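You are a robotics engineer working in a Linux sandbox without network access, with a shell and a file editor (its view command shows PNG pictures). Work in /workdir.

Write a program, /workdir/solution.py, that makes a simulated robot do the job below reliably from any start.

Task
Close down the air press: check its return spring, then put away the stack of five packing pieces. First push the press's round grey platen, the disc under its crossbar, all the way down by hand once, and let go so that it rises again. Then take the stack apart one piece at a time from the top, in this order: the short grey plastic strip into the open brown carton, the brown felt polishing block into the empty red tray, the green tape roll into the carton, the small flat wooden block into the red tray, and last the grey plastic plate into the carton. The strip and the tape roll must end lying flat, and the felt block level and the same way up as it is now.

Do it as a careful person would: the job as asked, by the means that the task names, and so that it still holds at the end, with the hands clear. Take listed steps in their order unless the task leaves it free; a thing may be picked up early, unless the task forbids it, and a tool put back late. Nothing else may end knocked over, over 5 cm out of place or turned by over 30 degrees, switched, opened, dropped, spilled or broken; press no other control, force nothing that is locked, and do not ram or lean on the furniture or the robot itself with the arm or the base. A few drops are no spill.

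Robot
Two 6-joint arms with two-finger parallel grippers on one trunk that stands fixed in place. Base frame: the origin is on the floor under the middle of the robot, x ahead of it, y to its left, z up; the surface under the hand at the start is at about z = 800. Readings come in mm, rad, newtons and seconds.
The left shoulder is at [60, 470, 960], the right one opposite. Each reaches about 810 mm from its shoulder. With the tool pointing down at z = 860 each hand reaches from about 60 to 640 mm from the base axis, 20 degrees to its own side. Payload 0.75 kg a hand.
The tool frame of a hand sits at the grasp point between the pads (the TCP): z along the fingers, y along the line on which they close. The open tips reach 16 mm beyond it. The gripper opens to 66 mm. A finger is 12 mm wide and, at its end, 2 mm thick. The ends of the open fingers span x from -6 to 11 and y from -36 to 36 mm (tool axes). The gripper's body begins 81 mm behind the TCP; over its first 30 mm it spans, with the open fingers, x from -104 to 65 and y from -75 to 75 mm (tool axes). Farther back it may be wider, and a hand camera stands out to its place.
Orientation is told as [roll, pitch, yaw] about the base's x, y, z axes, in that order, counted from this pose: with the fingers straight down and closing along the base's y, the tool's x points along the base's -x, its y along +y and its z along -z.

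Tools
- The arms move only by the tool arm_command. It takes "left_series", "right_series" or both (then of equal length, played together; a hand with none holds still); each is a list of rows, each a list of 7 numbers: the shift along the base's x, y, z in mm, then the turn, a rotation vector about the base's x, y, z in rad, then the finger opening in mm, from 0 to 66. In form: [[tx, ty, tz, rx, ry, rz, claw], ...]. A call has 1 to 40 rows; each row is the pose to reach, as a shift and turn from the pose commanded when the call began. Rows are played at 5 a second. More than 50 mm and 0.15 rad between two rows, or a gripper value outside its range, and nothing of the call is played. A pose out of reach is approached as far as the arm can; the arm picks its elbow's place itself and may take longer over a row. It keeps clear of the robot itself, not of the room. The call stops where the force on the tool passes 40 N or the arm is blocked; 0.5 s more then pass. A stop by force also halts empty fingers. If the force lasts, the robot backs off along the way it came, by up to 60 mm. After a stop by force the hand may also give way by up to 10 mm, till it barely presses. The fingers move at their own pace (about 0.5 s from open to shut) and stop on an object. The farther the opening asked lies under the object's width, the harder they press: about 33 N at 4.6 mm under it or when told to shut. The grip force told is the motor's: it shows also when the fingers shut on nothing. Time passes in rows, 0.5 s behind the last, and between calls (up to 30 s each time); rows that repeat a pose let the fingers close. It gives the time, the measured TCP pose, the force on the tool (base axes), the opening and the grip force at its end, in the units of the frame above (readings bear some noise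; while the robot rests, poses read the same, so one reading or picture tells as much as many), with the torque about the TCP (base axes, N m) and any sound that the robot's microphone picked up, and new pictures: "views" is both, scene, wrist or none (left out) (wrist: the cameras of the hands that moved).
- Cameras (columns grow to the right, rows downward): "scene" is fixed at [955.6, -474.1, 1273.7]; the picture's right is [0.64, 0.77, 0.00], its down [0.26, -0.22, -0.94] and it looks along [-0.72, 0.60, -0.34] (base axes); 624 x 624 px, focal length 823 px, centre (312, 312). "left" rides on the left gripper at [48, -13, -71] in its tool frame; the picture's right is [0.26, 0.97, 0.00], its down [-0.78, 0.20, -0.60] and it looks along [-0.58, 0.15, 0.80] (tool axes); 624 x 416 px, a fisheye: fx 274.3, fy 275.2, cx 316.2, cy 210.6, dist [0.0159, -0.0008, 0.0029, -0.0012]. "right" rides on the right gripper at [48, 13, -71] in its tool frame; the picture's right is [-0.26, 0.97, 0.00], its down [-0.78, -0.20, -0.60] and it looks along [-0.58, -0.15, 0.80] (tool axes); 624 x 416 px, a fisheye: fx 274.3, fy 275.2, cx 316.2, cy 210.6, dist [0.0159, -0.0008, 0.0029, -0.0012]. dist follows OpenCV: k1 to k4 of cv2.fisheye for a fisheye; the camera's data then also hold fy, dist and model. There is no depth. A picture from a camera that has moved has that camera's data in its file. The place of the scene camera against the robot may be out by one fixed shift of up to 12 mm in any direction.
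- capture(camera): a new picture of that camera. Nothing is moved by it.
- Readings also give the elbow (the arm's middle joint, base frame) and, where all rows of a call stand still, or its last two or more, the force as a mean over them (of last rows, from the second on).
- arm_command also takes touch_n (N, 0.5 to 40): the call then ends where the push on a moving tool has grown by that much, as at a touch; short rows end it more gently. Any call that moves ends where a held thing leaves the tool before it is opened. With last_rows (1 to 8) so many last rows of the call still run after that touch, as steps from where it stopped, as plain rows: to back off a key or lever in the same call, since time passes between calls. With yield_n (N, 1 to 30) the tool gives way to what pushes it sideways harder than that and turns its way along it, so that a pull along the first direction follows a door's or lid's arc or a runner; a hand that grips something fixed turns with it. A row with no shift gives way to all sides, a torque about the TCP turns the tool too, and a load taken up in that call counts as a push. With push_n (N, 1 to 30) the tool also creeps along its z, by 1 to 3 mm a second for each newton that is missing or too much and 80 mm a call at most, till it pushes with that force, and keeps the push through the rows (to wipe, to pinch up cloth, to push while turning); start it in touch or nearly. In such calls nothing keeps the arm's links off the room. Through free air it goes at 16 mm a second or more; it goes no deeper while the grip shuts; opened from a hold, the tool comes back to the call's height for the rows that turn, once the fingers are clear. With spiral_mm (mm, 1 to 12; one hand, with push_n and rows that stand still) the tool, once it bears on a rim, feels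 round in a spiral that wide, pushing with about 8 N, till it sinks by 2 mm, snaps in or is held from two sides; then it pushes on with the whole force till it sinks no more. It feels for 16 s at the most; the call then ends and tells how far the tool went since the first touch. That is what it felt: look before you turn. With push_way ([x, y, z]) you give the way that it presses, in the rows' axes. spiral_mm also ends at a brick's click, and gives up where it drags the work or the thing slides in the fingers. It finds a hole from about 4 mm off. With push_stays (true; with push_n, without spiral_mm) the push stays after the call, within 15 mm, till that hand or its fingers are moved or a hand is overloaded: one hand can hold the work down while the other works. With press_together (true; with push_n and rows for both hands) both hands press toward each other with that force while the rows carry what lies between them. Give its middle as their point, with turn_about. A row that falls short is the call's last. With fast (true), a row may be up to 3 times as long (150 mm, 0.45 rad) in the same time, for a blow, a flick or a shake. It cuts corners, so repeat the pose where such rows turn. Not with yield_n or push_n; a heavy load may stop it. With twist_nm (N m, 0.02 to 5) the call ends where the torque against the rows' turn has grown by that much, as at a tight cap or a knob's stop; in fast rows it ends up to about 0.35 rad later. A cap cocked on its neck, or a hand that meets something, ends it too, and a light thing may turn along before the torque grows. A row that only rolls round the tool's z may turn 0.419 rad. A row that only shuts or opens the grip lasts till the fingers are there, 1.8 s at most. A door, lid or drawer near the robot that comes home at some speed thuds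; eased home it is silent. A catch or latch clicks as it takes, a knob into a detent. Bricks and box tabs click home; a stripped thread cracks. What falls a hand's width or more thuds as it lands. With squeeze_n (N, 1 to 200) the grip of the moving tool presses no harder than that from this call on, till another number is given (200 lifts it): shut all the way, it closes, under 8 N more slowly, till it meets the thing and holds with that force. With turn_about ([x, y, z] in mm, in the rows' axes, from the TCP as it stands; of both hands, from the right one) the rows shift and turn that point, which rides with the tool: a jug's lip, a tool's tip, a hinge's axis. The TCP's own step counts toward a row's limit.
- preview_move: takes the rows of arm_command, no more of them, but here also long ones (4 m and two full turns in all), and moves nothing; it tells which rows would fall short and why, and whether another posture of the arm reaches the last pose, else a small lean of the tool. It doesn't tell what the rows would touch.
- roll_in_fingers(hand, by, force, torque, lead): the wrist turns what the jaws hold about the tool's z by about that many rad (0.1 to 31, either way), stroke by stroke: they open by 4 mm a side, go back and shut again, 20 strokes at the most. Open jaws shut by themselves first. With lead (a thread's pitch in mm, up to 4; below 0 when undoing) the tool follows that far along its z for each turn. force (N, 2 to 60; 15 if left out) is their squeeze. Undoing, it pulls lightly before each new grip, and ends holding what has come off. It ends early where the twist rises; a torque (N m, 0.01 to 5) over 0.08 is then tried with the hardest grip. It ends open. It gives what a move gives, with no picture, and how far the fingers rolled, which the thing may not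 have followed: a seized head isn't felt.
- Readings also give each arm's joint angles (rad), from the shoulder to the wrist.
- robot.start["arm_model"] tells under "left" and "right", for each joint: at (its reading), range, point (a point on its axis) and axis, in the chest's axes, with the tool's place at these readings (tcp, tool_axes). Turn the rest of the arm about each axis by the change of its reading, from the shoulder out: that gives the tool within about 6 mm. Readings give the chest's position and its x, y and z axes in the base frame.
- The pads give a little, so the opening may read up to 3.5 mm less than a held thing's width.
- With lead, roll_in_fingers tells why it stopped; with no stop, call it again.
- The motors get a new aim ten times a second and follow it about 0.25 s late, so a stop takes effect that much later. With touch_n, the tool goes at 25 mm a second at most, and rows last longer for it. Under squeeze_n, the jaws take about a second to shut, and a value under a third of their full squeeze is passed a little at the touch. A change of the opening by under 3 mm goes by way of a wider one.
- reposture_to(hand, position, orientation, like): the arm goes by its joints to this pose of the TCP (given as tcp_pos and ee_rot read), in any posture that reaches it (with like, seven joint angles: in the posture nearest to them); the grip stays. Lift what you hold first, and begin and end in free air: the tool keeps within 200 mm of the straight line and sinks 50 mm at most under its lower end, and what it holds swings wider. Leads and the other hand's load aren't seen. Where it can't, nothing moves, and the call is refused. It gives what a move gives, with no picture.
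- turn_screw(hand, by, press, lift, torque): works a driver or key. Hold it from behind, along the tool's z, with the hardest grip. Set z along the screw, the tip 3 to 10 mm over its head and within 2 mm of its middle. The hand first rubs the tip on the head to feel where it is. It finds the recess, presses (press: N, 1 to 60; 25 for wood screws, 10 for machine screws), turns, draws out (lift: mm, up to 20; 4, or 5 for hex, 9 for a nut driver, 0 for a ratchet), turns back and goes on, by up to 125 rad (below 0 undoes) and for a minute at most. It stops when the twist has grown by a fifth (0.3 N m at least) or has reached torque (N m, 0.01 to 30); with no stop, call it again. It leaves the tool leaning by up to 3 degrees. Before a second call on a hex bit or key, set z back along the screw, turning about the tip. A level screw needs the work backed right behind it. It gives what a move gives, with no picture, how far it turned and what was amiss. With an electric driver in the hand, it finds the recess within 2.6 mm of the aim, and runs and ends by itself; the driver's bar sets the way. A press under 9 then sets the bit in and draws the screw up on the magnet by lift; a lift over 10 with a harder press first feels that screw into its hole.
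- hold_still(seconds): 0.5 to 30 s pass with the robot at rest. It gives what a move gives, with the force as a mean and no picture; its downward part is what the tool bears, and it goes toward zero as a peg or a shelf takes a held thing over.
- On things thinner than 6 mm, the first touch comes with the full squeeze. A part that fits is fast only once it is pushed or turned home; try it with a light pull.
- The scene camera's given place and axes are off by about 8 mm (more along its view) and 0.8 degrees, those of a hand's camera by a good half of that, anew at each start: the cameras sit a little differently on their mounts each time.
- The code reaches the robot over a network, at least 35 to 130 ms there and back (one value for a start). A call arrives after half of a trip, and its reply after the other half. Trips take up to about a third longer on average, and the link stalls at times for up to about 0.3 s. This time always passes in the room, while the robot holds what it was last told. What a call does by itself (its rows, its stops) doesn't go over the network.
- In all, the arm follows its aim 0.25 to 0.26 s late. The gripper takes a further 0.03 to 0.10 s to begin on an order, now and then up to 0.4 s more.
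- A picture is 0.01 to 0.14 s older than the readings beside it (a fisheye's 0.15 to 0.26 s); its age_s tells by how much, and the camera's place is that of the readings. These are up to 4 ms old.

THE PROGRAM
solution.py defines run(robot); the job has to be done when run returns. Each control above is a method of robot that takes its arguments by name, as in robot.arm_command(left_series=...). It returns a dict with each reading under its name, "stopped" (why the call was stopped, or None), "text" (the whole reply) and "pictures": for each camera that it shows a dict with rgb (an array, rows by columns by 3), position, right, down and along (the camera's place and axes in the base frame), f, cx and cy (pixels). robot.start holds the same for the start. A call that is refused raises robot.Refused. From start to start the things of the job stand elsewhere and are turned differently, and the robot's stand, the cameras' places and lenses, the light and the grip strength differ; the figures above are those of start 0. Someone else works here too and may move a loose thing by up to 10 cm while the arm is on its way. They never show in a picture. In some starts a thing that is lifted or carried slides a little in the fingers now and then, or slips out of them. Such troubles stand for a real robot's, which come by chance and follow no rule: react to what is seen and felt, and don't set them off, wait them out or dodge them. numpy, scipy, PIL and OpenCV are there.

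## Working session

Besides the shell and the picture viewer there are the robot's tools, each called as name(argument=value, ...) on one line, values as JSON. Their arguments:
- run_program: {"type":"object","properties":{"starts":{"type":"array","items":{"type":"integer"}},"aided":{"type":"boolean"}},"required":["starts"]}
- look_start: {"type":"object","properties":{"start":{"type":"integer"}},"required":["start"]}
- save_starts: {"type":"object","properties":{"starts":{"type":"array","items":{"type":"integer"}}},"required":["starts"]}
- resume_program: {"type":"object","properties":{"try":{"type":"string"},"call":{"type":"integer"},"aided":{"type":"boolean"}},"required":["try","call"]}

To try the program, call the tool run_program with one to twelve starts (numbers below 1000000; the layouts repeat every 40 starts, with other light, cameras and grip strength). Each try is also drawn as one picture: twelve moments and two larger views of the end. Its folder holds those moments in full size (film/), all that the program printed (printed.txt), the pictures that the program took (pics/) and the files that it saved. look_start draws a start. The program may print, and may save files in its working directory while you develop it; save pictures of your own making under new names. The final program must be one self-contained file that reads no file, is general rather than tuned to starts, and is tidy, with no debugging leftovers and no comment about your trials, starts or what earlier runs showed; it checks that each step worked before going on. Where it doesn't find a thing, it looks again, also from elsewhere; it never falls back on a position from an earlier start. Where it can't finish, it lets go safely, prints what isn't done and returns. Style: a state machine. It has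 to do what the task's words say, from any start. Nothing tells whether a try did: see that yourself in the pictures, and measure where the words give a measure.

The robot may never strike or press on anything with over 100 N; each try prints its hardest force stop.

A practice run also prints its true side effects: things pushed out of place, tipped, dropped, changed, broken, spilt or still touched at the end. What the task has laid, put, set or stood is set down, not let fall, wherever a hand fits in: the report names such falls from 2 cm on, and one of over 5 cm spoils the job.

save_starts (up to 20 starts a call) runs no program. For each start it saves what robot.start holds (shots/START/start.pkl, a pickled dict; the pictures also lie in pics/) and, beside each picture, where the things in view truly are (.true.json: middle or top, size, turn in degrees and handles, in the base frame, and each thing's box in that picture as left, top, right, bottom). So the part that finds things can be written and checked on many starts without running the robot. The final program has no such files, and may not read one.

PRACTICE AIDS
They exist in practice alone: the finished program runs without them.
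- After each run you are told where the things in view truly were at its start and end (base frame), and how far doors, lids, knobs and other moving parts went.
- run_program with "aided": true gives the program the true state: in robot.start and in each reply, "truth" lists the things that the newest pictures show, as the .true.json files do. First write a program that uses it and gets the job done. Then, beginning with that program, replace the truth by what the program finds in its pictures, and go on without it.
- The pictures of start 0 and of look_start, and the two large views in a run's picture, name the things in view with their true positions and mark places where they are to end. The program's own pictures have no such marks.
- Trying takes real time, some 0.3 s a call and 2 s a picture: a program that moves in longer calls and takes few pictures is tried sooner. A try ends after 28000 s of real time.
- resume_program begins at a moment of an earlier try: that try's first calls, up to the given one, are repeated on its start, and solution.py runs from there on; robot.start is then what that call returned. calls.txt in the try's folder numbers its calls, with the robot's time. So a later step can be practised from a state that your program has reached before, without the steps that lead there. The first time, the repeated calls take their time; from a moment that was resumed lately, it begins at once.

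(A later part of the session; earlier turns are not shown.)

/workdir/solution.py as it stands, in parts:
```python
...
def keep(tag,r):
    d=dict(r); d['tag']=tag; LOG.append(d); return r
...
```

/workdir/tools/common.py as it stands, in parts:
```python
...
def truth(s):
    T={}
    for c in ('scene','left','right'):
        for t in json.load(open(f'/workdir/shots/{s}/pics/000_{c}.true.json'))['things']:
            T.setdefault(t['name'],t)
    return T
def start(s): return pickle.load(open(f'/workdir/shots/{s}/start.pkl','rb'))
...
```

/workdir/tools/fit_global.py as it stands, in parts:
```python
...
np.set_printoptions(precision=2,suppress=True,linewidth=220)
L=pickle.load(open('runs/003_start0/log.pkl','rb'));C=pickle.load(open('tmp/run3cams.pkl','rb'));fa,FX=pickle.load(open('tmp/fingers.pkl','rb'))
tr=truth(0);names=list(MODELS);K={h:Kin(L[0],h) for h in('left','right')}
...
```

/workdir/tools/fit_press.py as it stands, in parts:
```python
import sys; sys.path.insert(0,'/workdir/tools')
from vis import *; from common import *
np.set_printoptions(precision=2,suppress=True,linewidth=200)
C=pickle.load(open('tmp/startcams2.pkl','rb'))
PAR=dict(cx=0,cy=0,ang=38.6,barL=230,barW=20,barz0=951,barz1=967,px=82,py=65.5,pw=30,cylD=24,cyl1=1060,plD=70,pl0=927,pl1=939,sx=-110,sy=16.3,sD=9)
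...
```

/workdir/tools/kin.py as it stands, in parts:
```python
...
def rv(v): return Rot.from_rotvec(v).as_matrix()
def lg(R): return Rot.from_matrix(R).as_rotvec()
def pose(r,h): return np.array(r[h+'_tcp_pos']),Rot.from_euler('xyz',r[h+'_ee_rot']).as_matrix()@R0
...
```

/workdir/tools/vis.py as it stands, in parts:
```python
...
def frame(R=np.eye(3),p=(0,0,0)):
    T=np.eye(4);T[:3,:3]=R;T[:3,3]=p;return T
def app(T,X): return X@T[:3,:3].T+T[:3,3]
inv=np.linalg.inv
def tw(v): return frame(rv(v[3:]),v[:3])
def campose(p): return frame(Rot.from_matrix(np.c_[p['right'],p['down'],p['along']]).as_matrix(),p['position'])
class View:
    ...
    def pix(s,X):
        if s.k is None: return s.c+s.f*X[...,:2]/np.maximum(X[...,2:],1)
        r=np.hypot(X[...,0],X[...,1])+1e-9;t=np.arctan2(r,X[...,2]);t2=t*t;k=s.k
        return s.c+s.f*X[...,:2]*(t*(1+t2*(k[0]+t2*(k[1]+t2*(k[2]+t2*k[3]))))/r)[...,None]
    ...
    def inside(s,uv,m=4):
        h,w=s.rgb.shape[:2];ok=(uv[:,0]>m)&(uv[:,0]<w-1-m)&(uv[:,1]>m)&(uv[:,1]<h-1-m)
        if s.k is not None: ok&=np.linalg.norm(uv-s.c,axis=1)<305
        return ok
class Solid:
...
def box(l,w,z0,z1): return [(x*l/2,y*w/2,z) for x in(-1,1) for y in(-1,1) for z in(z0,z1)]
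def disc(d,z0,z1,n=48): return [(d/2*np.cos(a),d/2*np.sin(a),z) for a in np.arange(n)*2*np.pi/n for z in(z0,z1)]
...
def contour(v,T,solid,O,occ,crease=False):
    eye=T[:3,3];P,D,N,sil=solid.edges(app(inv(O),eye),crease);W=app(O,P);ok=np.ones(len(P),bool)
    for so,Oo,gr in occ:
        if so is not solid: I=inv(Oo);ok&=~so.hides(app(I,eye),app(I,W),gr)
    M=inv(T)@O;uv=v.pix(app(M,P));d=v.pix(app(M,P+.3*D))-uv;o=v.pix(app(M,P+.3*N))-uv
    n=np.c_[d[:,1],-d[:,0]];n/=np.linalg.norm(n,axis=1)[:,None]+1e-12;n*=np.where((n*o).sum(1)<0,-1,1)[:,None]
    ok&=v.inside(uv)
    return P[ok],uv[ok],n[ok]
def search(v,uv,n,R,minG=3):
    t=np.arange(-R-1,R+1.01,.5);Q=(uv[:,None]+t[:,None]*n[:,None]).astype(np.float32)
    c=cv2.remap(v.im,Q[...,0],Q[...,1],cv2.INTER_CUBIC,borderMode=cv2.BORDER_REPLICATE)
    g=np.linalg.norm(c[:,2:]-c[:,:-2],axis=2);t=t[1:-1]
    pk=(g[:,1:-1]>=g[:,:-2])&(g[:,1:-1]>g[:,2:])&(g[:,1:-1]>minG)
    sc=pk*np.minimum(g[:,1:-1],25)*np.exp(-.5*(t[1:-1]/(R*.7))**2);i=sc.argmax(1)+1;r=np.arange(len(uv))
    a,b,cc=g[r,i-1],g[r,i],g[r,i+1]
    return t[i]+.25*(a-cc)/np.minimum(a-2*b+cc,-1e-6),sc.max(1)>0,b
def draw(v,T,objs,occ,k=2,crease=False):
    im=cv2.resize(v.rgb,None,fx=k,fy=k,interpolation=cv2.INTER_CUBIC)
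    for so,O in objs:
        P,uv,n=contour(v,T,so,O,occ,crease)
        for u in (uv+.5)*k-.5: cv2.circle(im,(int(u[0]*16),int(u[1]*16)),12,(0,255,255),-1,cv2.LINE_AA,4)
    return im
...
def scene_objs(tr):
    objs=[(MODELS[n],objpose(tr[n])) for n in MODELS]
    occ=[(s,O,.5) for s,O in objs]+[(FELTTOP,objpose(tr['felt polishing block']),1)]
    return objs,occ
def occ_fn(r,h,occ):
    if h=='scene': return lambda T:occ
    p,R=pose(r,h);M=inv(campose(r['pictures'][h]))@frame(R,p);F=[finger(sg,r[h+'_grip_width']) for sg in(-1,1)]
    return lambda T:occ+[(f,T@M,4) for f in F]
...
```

View /workdir/tmp/a.png

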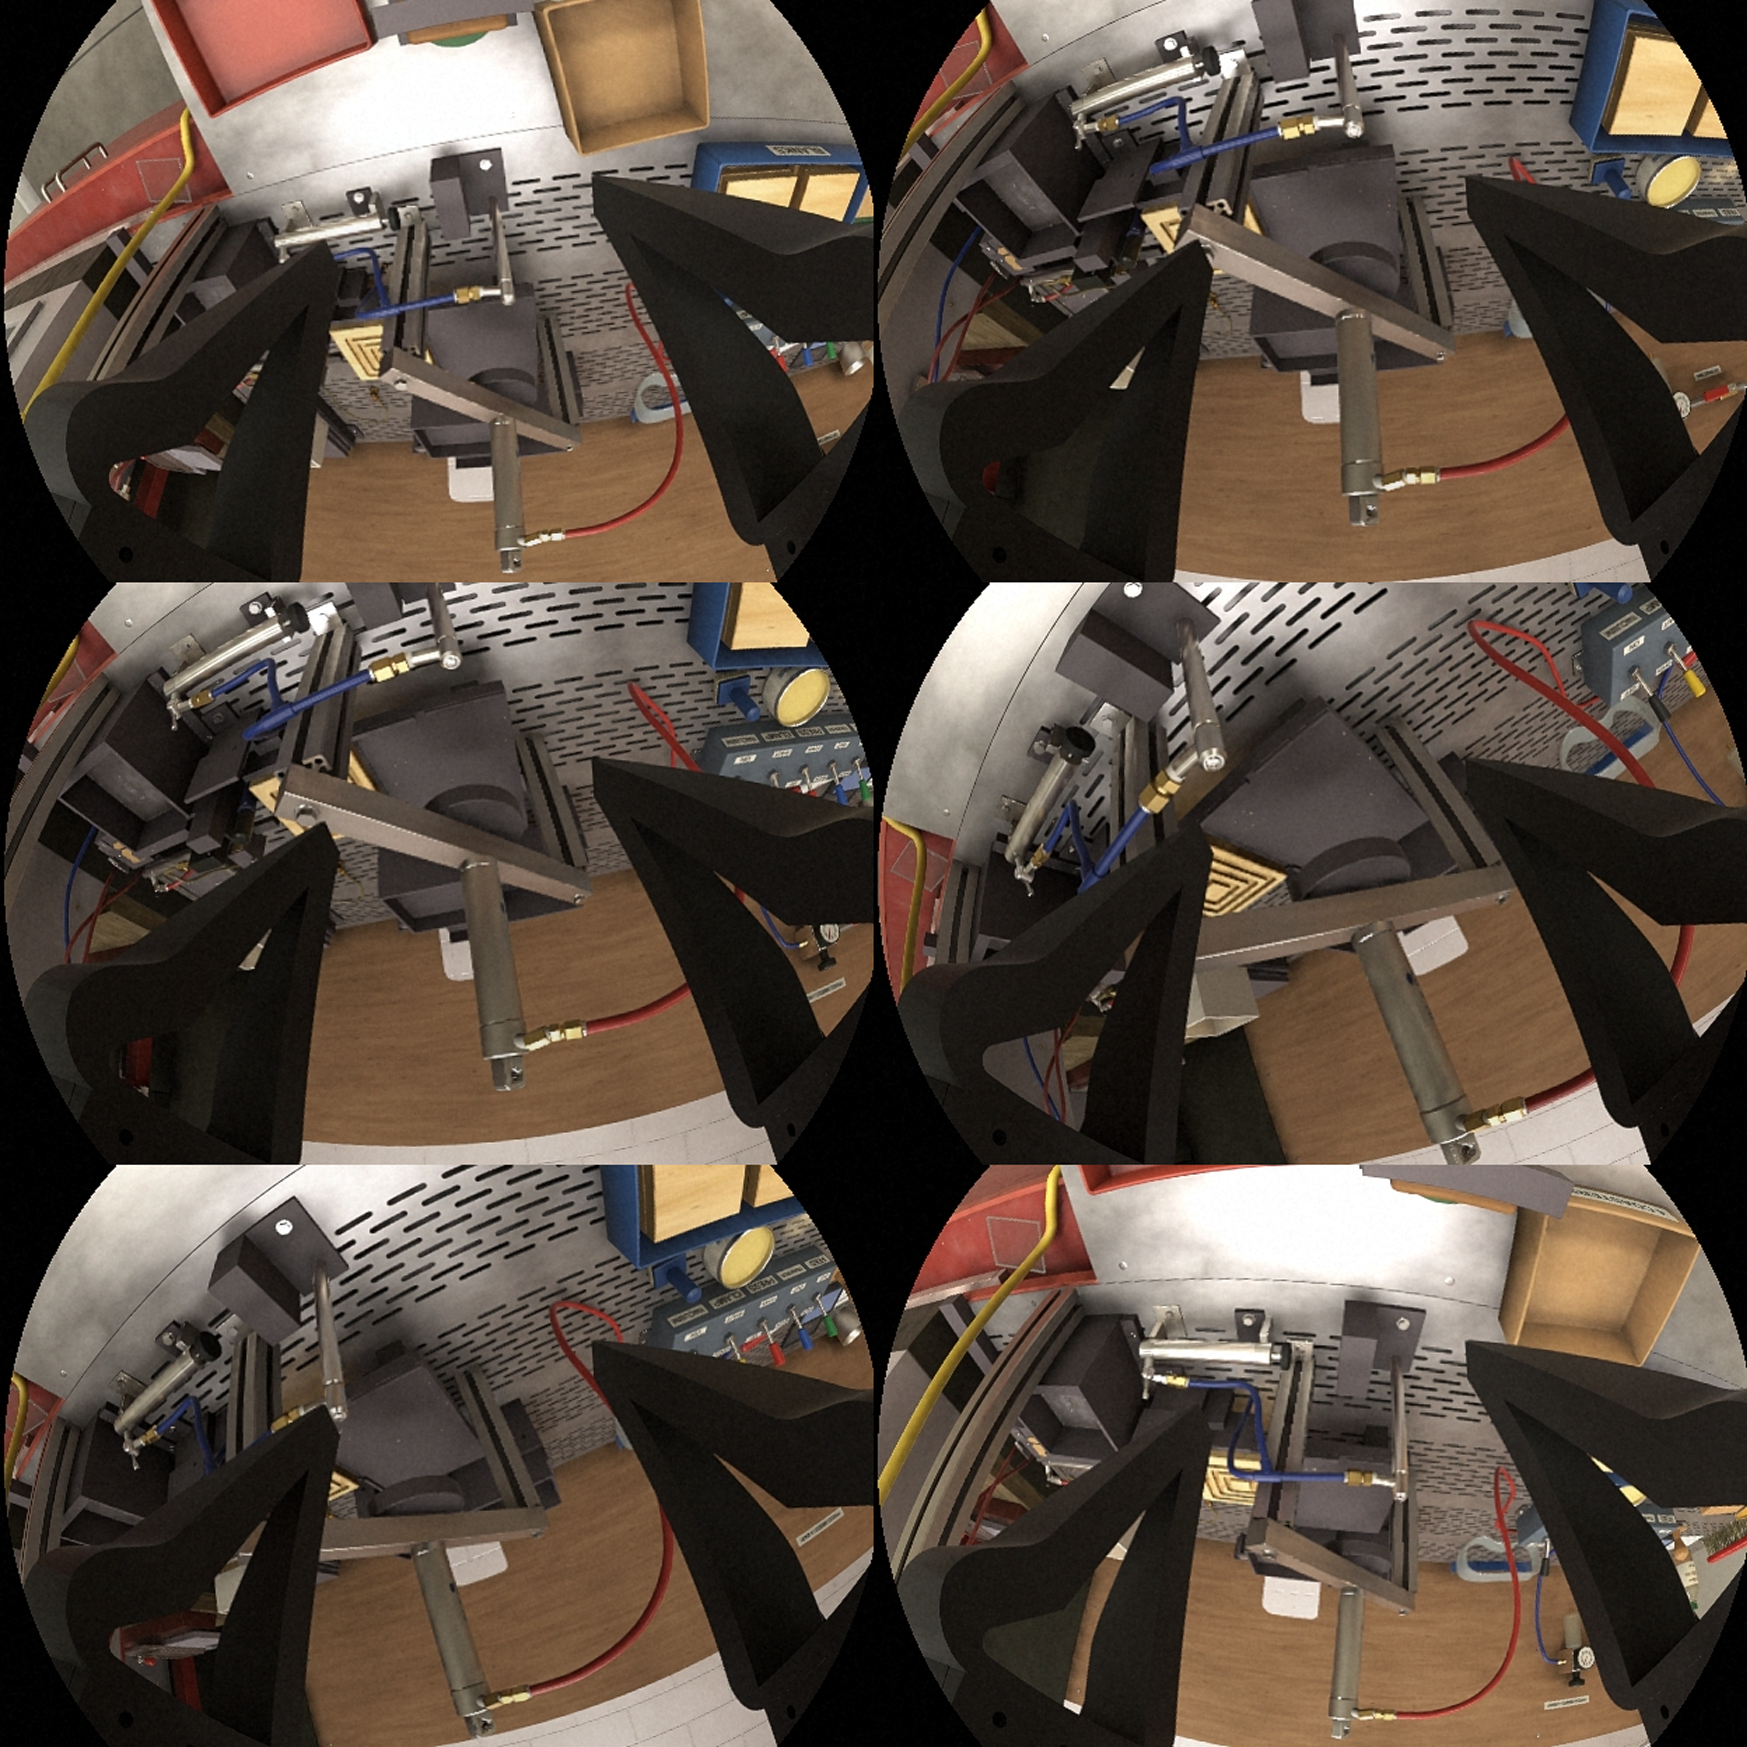

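```bash
cd /workdir; cat > tools/carve.py <<'EOF'
import sys; sys.path.insert(0,'/workdir/tools')
from vis import *; from common import *
C=pickle.load(open('tmp/startcams2.pkl','rb'));fa,FX=pickle.load(open('tmp/fingers.pkl','rb'))
X=np.mgrid[-130:90:2,-100:100:2,-220:30:2].astype('f4');P=X.reshape(3,-1).T
def fsolid(sg,g=66):
    a=fa;return Solid([(a[i],sg*(g/2+a[2+j]),a[4]) for i in(0,1) for j in(0,1)]+[(a[5+i],sg*(g/2+a[7+j]),-20) for i in(0,1) for j in(0,1)],2,1)
F=[fsolid(-1),fsolid(1)];acc=np.zeros(len(P));cnt=np.zeros(len(P));tiles=[];rng=np.random.default_rng(0);keep=[]
for s in range(30):
    S=start(s);v=View(S['pictures']['scene']);lum=np.clip(v.im.max(2),70,110)
    for h in('left','right'):
        if (s,h) not in C: continue
        p,R=pose(S,h);M=inv(frame(R,p))@campose(S['pictures'][h]);x=FX[s,h];M=frame(rv(x[3:])@M[:3,:3],M[:3,3]+x[:3]);G=C[s,h]@inv(M);T=inv(G)@C[s,'scene']
        c=[contour(v,T,f,np.eye(4),[]) for f in F];Q,uv,n=[np.concatenate(z) for z in zip(*c)];m=Q[:,2]>-19;Q,uv,n=Q[m],uv[m],n[m]
        if len(Q)<60 or not v.inside(v.pix(app(inv(T),np.array([[0,0,-110.]]))))[0]: continue
        D=np.mgrid[-20:20:.5,-20:20:.5].reshape(2,-1).T;U=uv+D[:,None];sm=lambda U:cv2.remap(lum,U[...,0].astype('f4'),U[...,1].astype('f4'),cv2.INTER_LINEAR)
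        sc=(sm(U+1.5*n)-sm(U-1.5*n)).mean(1);d=D[sc.argmax()]
        if sc.max()<28: continue
        u=np.rint(v.pix(app(inv(T),P))+d).astype(int);ok=v.inside(u,0);dark=v.im.max(2)<108
        acc[ok]+=dark[u[ok,1],u[ok,0]];cnt[ok]+=1;az=np.degrees(np.arctan2(T[1,3],T[0,3]));print(s,h,round(sc.max()),d,round(az),T[:3,3].round());keep.append((s,h,T,d,az))
pickle.dump(keep,open('tmp/gripviews.pkl','wb'))
V=(acc/np.maximum(cnt,1)).reshape(X.shape[1:])**4
def pic(A,x0,y0):
    im=cv2.cvtColor(cv2.resize((A.T*255).astype('u1'),None,fx=6,fy=6,interpolation=cv2.INTER_NEAREST),cv2.COLOR_GRAY2BGR)
    for t in range(-220,140,20):
        cv2.line(im,((t-x0)*3+3,0),((t-x0)*3+3,2000),(0,120,0));cv2.putText(im,str(t),((t-x0)*3+5,12),0,.4,(0,255,255));cv2.line(im,(0,(t-y0)*3+3),(2000,(t-y0)*3+3),(0,120,0));cv2.putText(im,str(t),(0,(t-y0)*3),0,.4,(0,255,255))
    return im
cv2.imwrite('tmp/a.png',np.hstack([pic(V.max(1),-130,-220),pic(V.max(0),-100,-220)]))
EOF
python tools/carve.py
```

```text
0 left 40 [5.5 7.5] -138 [-676. -610. -170.]
0 right 35 [0.5 4.5] -153 [-712. -368. -111.]
1 left 37 [ 3.  10.5] 127 [-401.  534.  -69.]
1 right 40 [-7.  0.] 118 [-426.  803. -115.]
2 left 37 [-2.5  7.5] 146 [-629.  425. -144.]
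3 left 39 [-8.5  3.5] 137 [-747.  694. -268.]
4 right 40 [-2.5  0. ] 129 [-744.  916.  -66.]
5 left 35 [-8.5  3. ] 143 [-586.  444. -145.]
7 left 38 [-1.  7.] 145 [-625.  437.  -63.]
7 right 31 [-4.  1.] 134 [-635.  653.  -82.]
8 left 39 [-5.   3.5] 129 [-667.  810. -134.]
8 right 39 [-2.5  2. ] 117 [-559. 1104. -170.]
9 left 36 [16.  -8.5] 156 [-578.  254. -209.]
9 right 39 [-4.5  1. ] 122 [-627. 1015.  -83.]
10 left 37 [-11.5   2. ] 129 [-425.  532. -147.]
10 right 36 [-11.   11.5] 114 [-358.  822. -154.]
11 left 34 [0.  9.5] 138 [-547.  486.   20.]
11 right 29 [-2.  3.] 128 [-548.  690.  -29.]
13 right 35 [-15.   -1.5] 117 [-404.  778. -250.]
15 left 39 [-3.  6.] 135 [-726.  729. -169.]
15 right 28 [-4.   2.5] 123 [-679. 1032. -179.]
16 left 38 [-4.5  3. ] 147 [-682.  435.  -92.]
16 right 29 [-1.  3.] 128 [-589.  751.  -87.]
17 left 37 [ 4.  10.5] 138 [-539.  488.  -41.]
18 left 31 [ 6.  -8.5] 130 [-817.  966. -273.]
19 left 37 [-7.   1.5] 138 [-766.  689. -359.]
20 left 39 [-1.5  4. ] -138 [-885. -792. -365.]
21 left 38 [-5.5  2. ] 128 [-643.  812.  -78.]
21 right 39 [-5.5  1. ] 120 [-615. 1079.  -60.]
22 left 36 [-18.   2.] 144 [-583.  428. -138.]
22 right 30 [-7.  -0.5] 125 [-532.  774. -150.]
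23 left 33 [-10.    5.5] 132 [-702.  772. -119.]
23 right 39 [-5.   0.5] 117 [-591. 1140. -130.]
24 right 34 [-3.   2.5] 111 [-437. 1157. -272.]
25 left 39 [-6.  -9.5] -49 [ 753. -855. -134.]
25 right 32 [3. 4.] -10 [ 698. -123. -162.]
26 left 39 [-6.   1.5] 139 [-527.  451. -205.]
27 left 37 [-8.5  6.5] 138 [-816.  738.  -76.]
28 right 38 [-1.  2.] 117 [-574. 1143. -132.]
29 left 39 [-5.   4.5] 139 [-824.  707. -175.]
```

View /workdir/tmp/a.png

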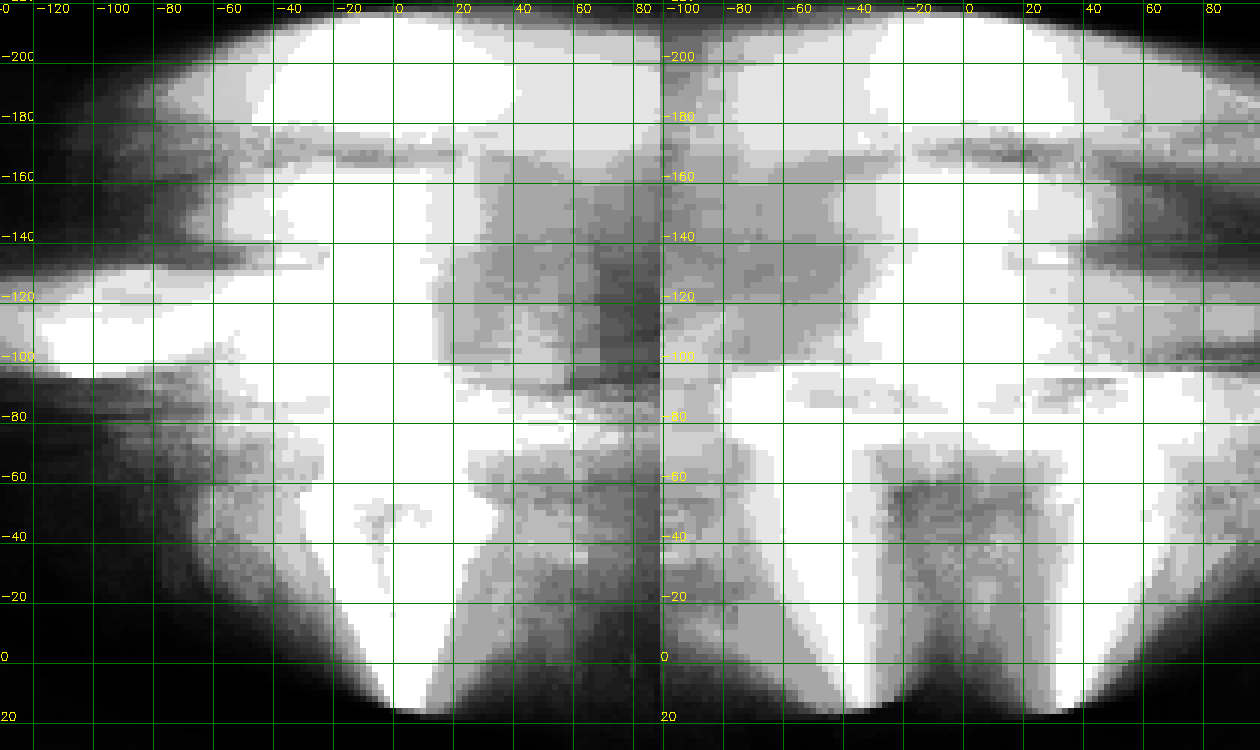

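```bash
cd /workdir; cat > tools/gripov.py <<'EOF'
import sys; sys.path.insert(0,'/workdir/tools')
from vis import *; from common import *
K={(s,h):(T,d) for s,h,T,d,az in pickle.load(open('tmp/gripviews.pkl','rb'))}
def cub(x0,x1,y0,y1,z0,z1): return [(x,y,z) for x in(x0,x1) for y in(y0,y1) for z in(z0,z1)]
def parts(h):
    o=[];sy=13 if h=='right' else -13
    for sg in(-1,1):
        o.append([(x,sg*(33+y),z) for x0,x1,y0,y1,z in[(-.8,9.4,0,2,16.3),(-24,23,5,27,-50)] for x in(x0,x1) for y in(y0,y1)])
        o.append([(x,sg*(33+y),z) for x,y,z in cub(-20,16,5,27,-81,-58)])
    o+=[cub(-24,14,-75,75,-99,-81),cub(-36,14,-20,20,-165,-99),cub(34,62,sy-14,sy+14,-92,-71),[(x,y,z) for x,z in[(-101.5,-95.7),(-63.5,-113.5),(-111,-116.5),(-73,-134)] for y in(-21,21)],cub(-25,25,-25,25,-220,-175)]
    return [Solid(v,2,0) for v in o]
TT=[]
for k in[(25,'right'),(25,'left'),(0,'right'),(10,'right'),(9,'left'),(24,'right')]:
    T,d=K[k];v=View(start(k[0])['pictures']['scene']);c=v.pix(app(inv(T),np.array([-10,0,-90.])))+d;sc=600/(260*v.f[0]/np.linalg.norm(T[:3,3]))
    A=np.array([[sc,0,300-sc*c[0]],[0,sc,300-sc*c[1]]]);im=cv2.warpAffine((255*(v.rgb/255.)**.55).astype('u1'),A,(600,600),flags=cv2.INTER_CUBIC)
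    for so in parts(k[1]):
        for u in (contour(v,T,so,np.eye(4),[])[1]+d)*sc+A[:,2]: cv2.circle(im,(int(u[0]),int(u[1])),1,(0,255,255),-1)
    TT.append(im)
cv2.imwrite('tmp/a.png',np.vstack([np.hstack(TT[:3]),np.hstack(TT[3:])])[...,::-1])
EOF
python tools/gripov.py
```

```text
(no output)
```

View /workdir/tmp/a.png

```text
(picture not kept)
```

```bash
cd /workdir; cat > tools/fit_press2.py <<'EOF'
import sys; sys.path.insert(0,'/workdir/tools')
from vis import *; from common import *
np.set_printoptions(precision=2,suppress=True,linewidth=200)
C=pickle.load(open('tmp/startcams2.pkl','rb'));PC=pickle.load(open('tmp/presscams.pkl','rb'))
PAR=dict(cx=0,cy=0,ang=38.6,barL=228,barW=20,barz0=951,barz1=967,px=81.5,py=65,pw=29,cylD=23,cyl1=1060,plD=70,pl0=929,pl1=941,sx=-110,sy=16.3,sD=9)
def parts(a):
    a=dict(zip(PAR,a));c=np.array([a['cx'],a['cy'],0])
    def A(p,l,w,z0,z1,yaw=0): return frame(rv([0,0,np.radians(yaw)]),c+[p[0],p[1],z0])@np.diag([l,w,z1-z0,1])
    return [('b',A((0,0),a['barL'],a['barW'],a['barz0'],a['barz1'],a['ang'])),('b',A((a['px'],a['py']),a['pw'],a['pw'],800,a['barz0'])),('b',A((-a['px'],-a['py']),a['pw'],a['pw'],800,a['barz0'])),
     ('d',A((0,0),a['cylD'],a['cylD'],a['barz1'],a['cyl1'])),('d',A((0,0),a['plD'],a['plD'],a['pl0'],a['pl1'])),('d',A((a['sx'],a['sy']),a['sD'],a['sD'],805,920))]
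def solids(a): return [Solid(app(A,np.array(box(1,1,0,1) if k=='b' else disc(1,0,1,48))),5,3) for k,A in parts(a)]
a=np.array(list(PAR.values()),float);a0=a.copy();shots=[];I4=np.eye(4);sa=np.full(len(a),3.);sa[:2]=.05
def things(s):
    tr=truth(s);S=frame(p=-np.array(tr['press platen']['centre'])*[1,1,0]);o,oc=scene_objs(tr);return S,[(x,S@O) for x,O in o],[(x,S@O,g) for x,O,g in oc]
for s in range(30):
    try: S,o,oc=things(s)
    except KeyError: continue
    shots.append(dict(v=View(start(s)['pictures']['scene']),T=S@C[s,'scene'],sg=np.array([5,5,8,.01,.01,.01]),o=o,to=oc,s=s))
L=pickle.load(open('runs/004_start20/log.pkl','rb'));S,o,oc=things(20);n0=len(shots)
for k,i in enumerate(range(72,83)):
    r=L[i];shots.append(dict(v=View(r['pictures']['right']),T=PC[30+k],r=r,sg=np.array([10,10,10,.04,.04,.04]),o=o,to=oc,s=-i))
X=np.zeros((len(shots),6));na=len(a)
for R in(4,4,3,3,2,2):
    SO=solids(a);AA=parts(a)
    for s,x in zip(shots,X):
        occ=[(q,I4,0) for q in SO]+s['to'];T=s['T']@tw(x);oc=occ_fn(s['r'],'right',occ)(T) if 'r' in s else occ;s['obs']=[];s['oc']=oc
        for j,so in enumerate(SO):
            P,uv,n=contour(s['v'],T,so,I4,oc,crease=j in(4,))
            if len(P)==0: continue
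            Q=app(inv(AA[j][1]),P);d,ok,g=search(s['v'],uv,n,R)
            if j not in(0,4): ok&=(Q[:,2]>.01)&(Q[:,2]<.99)
            s['obs'].append((j,Q[ok],(uv+d[:,None]*n)[ok],n[ok]))
        for so,O in s['o']:
            P,uv,n=contour(s['v'],T,so,O,oc)
            if len(P)==0: continue
            d,ok,g=search(s['v'],uv,n,R);s['obs'].append((-1,app(O,P)[ok],(uv+d[:,None]*n)[ok],n[ok]))
    for it in range(3):
        H=np.zeros((na+X.size,)*2);g=np.zeros(len(H));H[:na,:na]=np.diag(sa**-2);g[:na]=(a-a0)/sa**2;AS=[parts(a+d)+[(0,I4)] for d in np.r_[np.zeros((1,na)),np.eye(na)*1e-4]];E=[]
        for k,(s,x) in enumerate(zip(shots,X)):
            f=lambda A,x:np.concatenate([((s['v'].pix(app(inv(s['T']@tw(x))@A[j][1],Q))-U)*N).sum(1) for j,Q,U,N in s['obs']])
            e=f(AS[0],x);J=np.array([(f(A,x)-e)/1e-4 for A in AS[1:]]+[(f(AS[0],x+d)-e)/1e-5 for d in np.eye(6)*1e-5]).T;w=1/(1+(e/(R/4))**2);ix=np.r_[:na,na+6*k:na+6*k+6];E.append(e)
            H[np.ix_(ix,ix)]+=J.T@(J*w[:,None]);g[ix]+=J.T@(w*e);H[ix[na:],ix[na:]]+=s['sg']**-2;g[ix[na:]]+=x/s['sg']**2
        d=-np.linalg.solve(H,g);a+=d[:na];X+=d[na:].reshape(-1,6)
    print(np.median(abs(np.concatenate(E))).round(2),{k:round(float(x),1) for k,x in zip(PAR,a)})
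SO=solids(a);TT=[]
for k in(1,2,3,9):
    s=shots[n0+k];TT.append(draw(s['v'],s['T']@tw(X[n0+k]),[(so,I4) for so in SO],s['oc'],2,True)[:,200:1100])
cv2.imwrite('tmp/a.png',(255*(np.vstack([np.hstack(TT[:2]),np.hstack(TT[2:])])/255.)**.7).astype('u1')[...,::-1])
pickle.dump({s['s']:s['T']@tw(x) for s,x in zip(shots,X)},open('tmp/presscams2.pkl','wb'))
for k in range(n0,len(shots)):
    s=shots[k];p,R=pose(s['r'],'right');G=frame(p=[651,-93,0])@s['T']@tw(X[k])@inv(s['v'].T)@frame(R,p);print(G[:3,3]-p,np.degrees(lg(G[:3,:3]@R.T)),np.median(abs(E[k])).round(2))
EOF
time python tools/fit_press2.py
```

```text
0.53 {'cx': 0.4, 'cy': -0.1, 'ang': 39.0, 'barL': 227.4, 'barW': 20.5, 'barz0': 952.2, 'barz1': 969.4, 'px': 81.5, 'py': 64.6, 'pw': 28.0, 'cylD': 23.0, 'cyl1': 1062.8, 'plD': 71.3, 'pl0': 930.2, 'pl1': 941.3, 'sx': -110.5, 'sy': 16.5, 'sD': 9.1}
0.48 {'cx': 0.4, 'cy': -0.1, 'ang': 39.0, 'barL': 227.3, 'barW': 19.6, 'barz0': 952.2, 'barz1': 970.6, 'px': 81.3, 'py': 64.5, 'pw': 27.6, 'cylD': 22.9, 'cyl1': 1061.6, 'plD': 72.4, 'pl0': 931.0, 'pl1': 940.8, 'sx': -110.7, 'sy': 16.5, 'sD': 9.1}
0.42 {'cx': 0.3, 'cy': -0.1, 'ang': 39.0, 'barL': 227.2, 'barW': 19.1, 'barz0': 952.0, 'barz1': 970.7, 'px': 81.2, 'py': 64.7, 'pw': 27.5, 'cylD': 22.8, 'cyl1': 1060.4, 'plD': 73.2, 'pl0': 931.1, 'pl1': 939.8, 'sx': -110.7, 'sy': 16.4, 'sD': 9.3}
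0.41 {'cx': 0.3, 'cy': -0.1, 'ang': 38.9, 'barL': 227.2, 'barW': 19.0, 'barz0': 952.0, 'barz1': 970.8, 'px': 81.2, 'py': 64.7, 'pw': 27.5, 'cylD': 22.8, 'cyl1': 1060.2, 'plD': 73.7, 'pl0': 931.2, 'pl1': 938.9, 'sx': -110.8, 'sy': 16.4, 'sD': 9.3}
0.37 {'cx': 0.2, 'cy': -0.1, 'ang': 39.0, 'barL': 227.3, 'barW': 19.1, 'barz0': 951.8, 'barz1': 970.6, 'px': 81.1, 'py': 64.7, 'pw': 27.6, 'cylD': 22.7, 'cyl1': 1059.9, 'plD': 74.0, 'pl0': 931.0, 'pl1': 938.3, 'sx': -110.8, 'sy': 16.4, 'sD': 9.4}
0.36 {'cx': 0.2, 'cy': -0.1, 'ang': 39.0, 'barL': 227.3, 'barW': 19.1, 'barz0': 951.8, 'barz1': 970.5, 'px': 81.0, 'py': 64.7, 'pw': 27.6, 'cylD': 22.7, 'cyl1': 1060.0, 'plD': 74.1, 'pl0': 930.9, 'pl1': 938.1, 'sx': -110.8, 'sy': 16.4, 'sD': 9.4}
[-15.96  -8.18  -1.27] [-3.6  -0.51  2.15] 0.56
[-10.33  -9.13  -7.33] [-5.56  3.86  1.54] 0.55
[ -2.2  -10.89   5.59] [-3.26  2.38  0.7 ] 0.41
[  0.51 -10.97   3.62] [-0.86  3.23  2.54] 0.52
[-6.36 -8.21 11.31] [-0.55  2.73  2.62] 0.64
[19.66  1.02 -9.29] [-3.07 -0.16  1.39] 0.63
[ 9.41 -0.59 -3.65] [-2.78  0.47  2.55] 0.48
[ -2.63 -10.92   9.66] [-4.33  2.66  2.64] 0.55
[ -3.79 -20.17   8.23] [-1.8   2.98  4.67] 0.8
[  7.44 -20.73  -0.23] [-1.12  0.83  4.53] 0.47
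[  9.38 -12.04  -4.  ] [-3.24  0.35  2.47] 0.29
real	0m11.152s
user	0m10.649s
sys	0m0.511s
```

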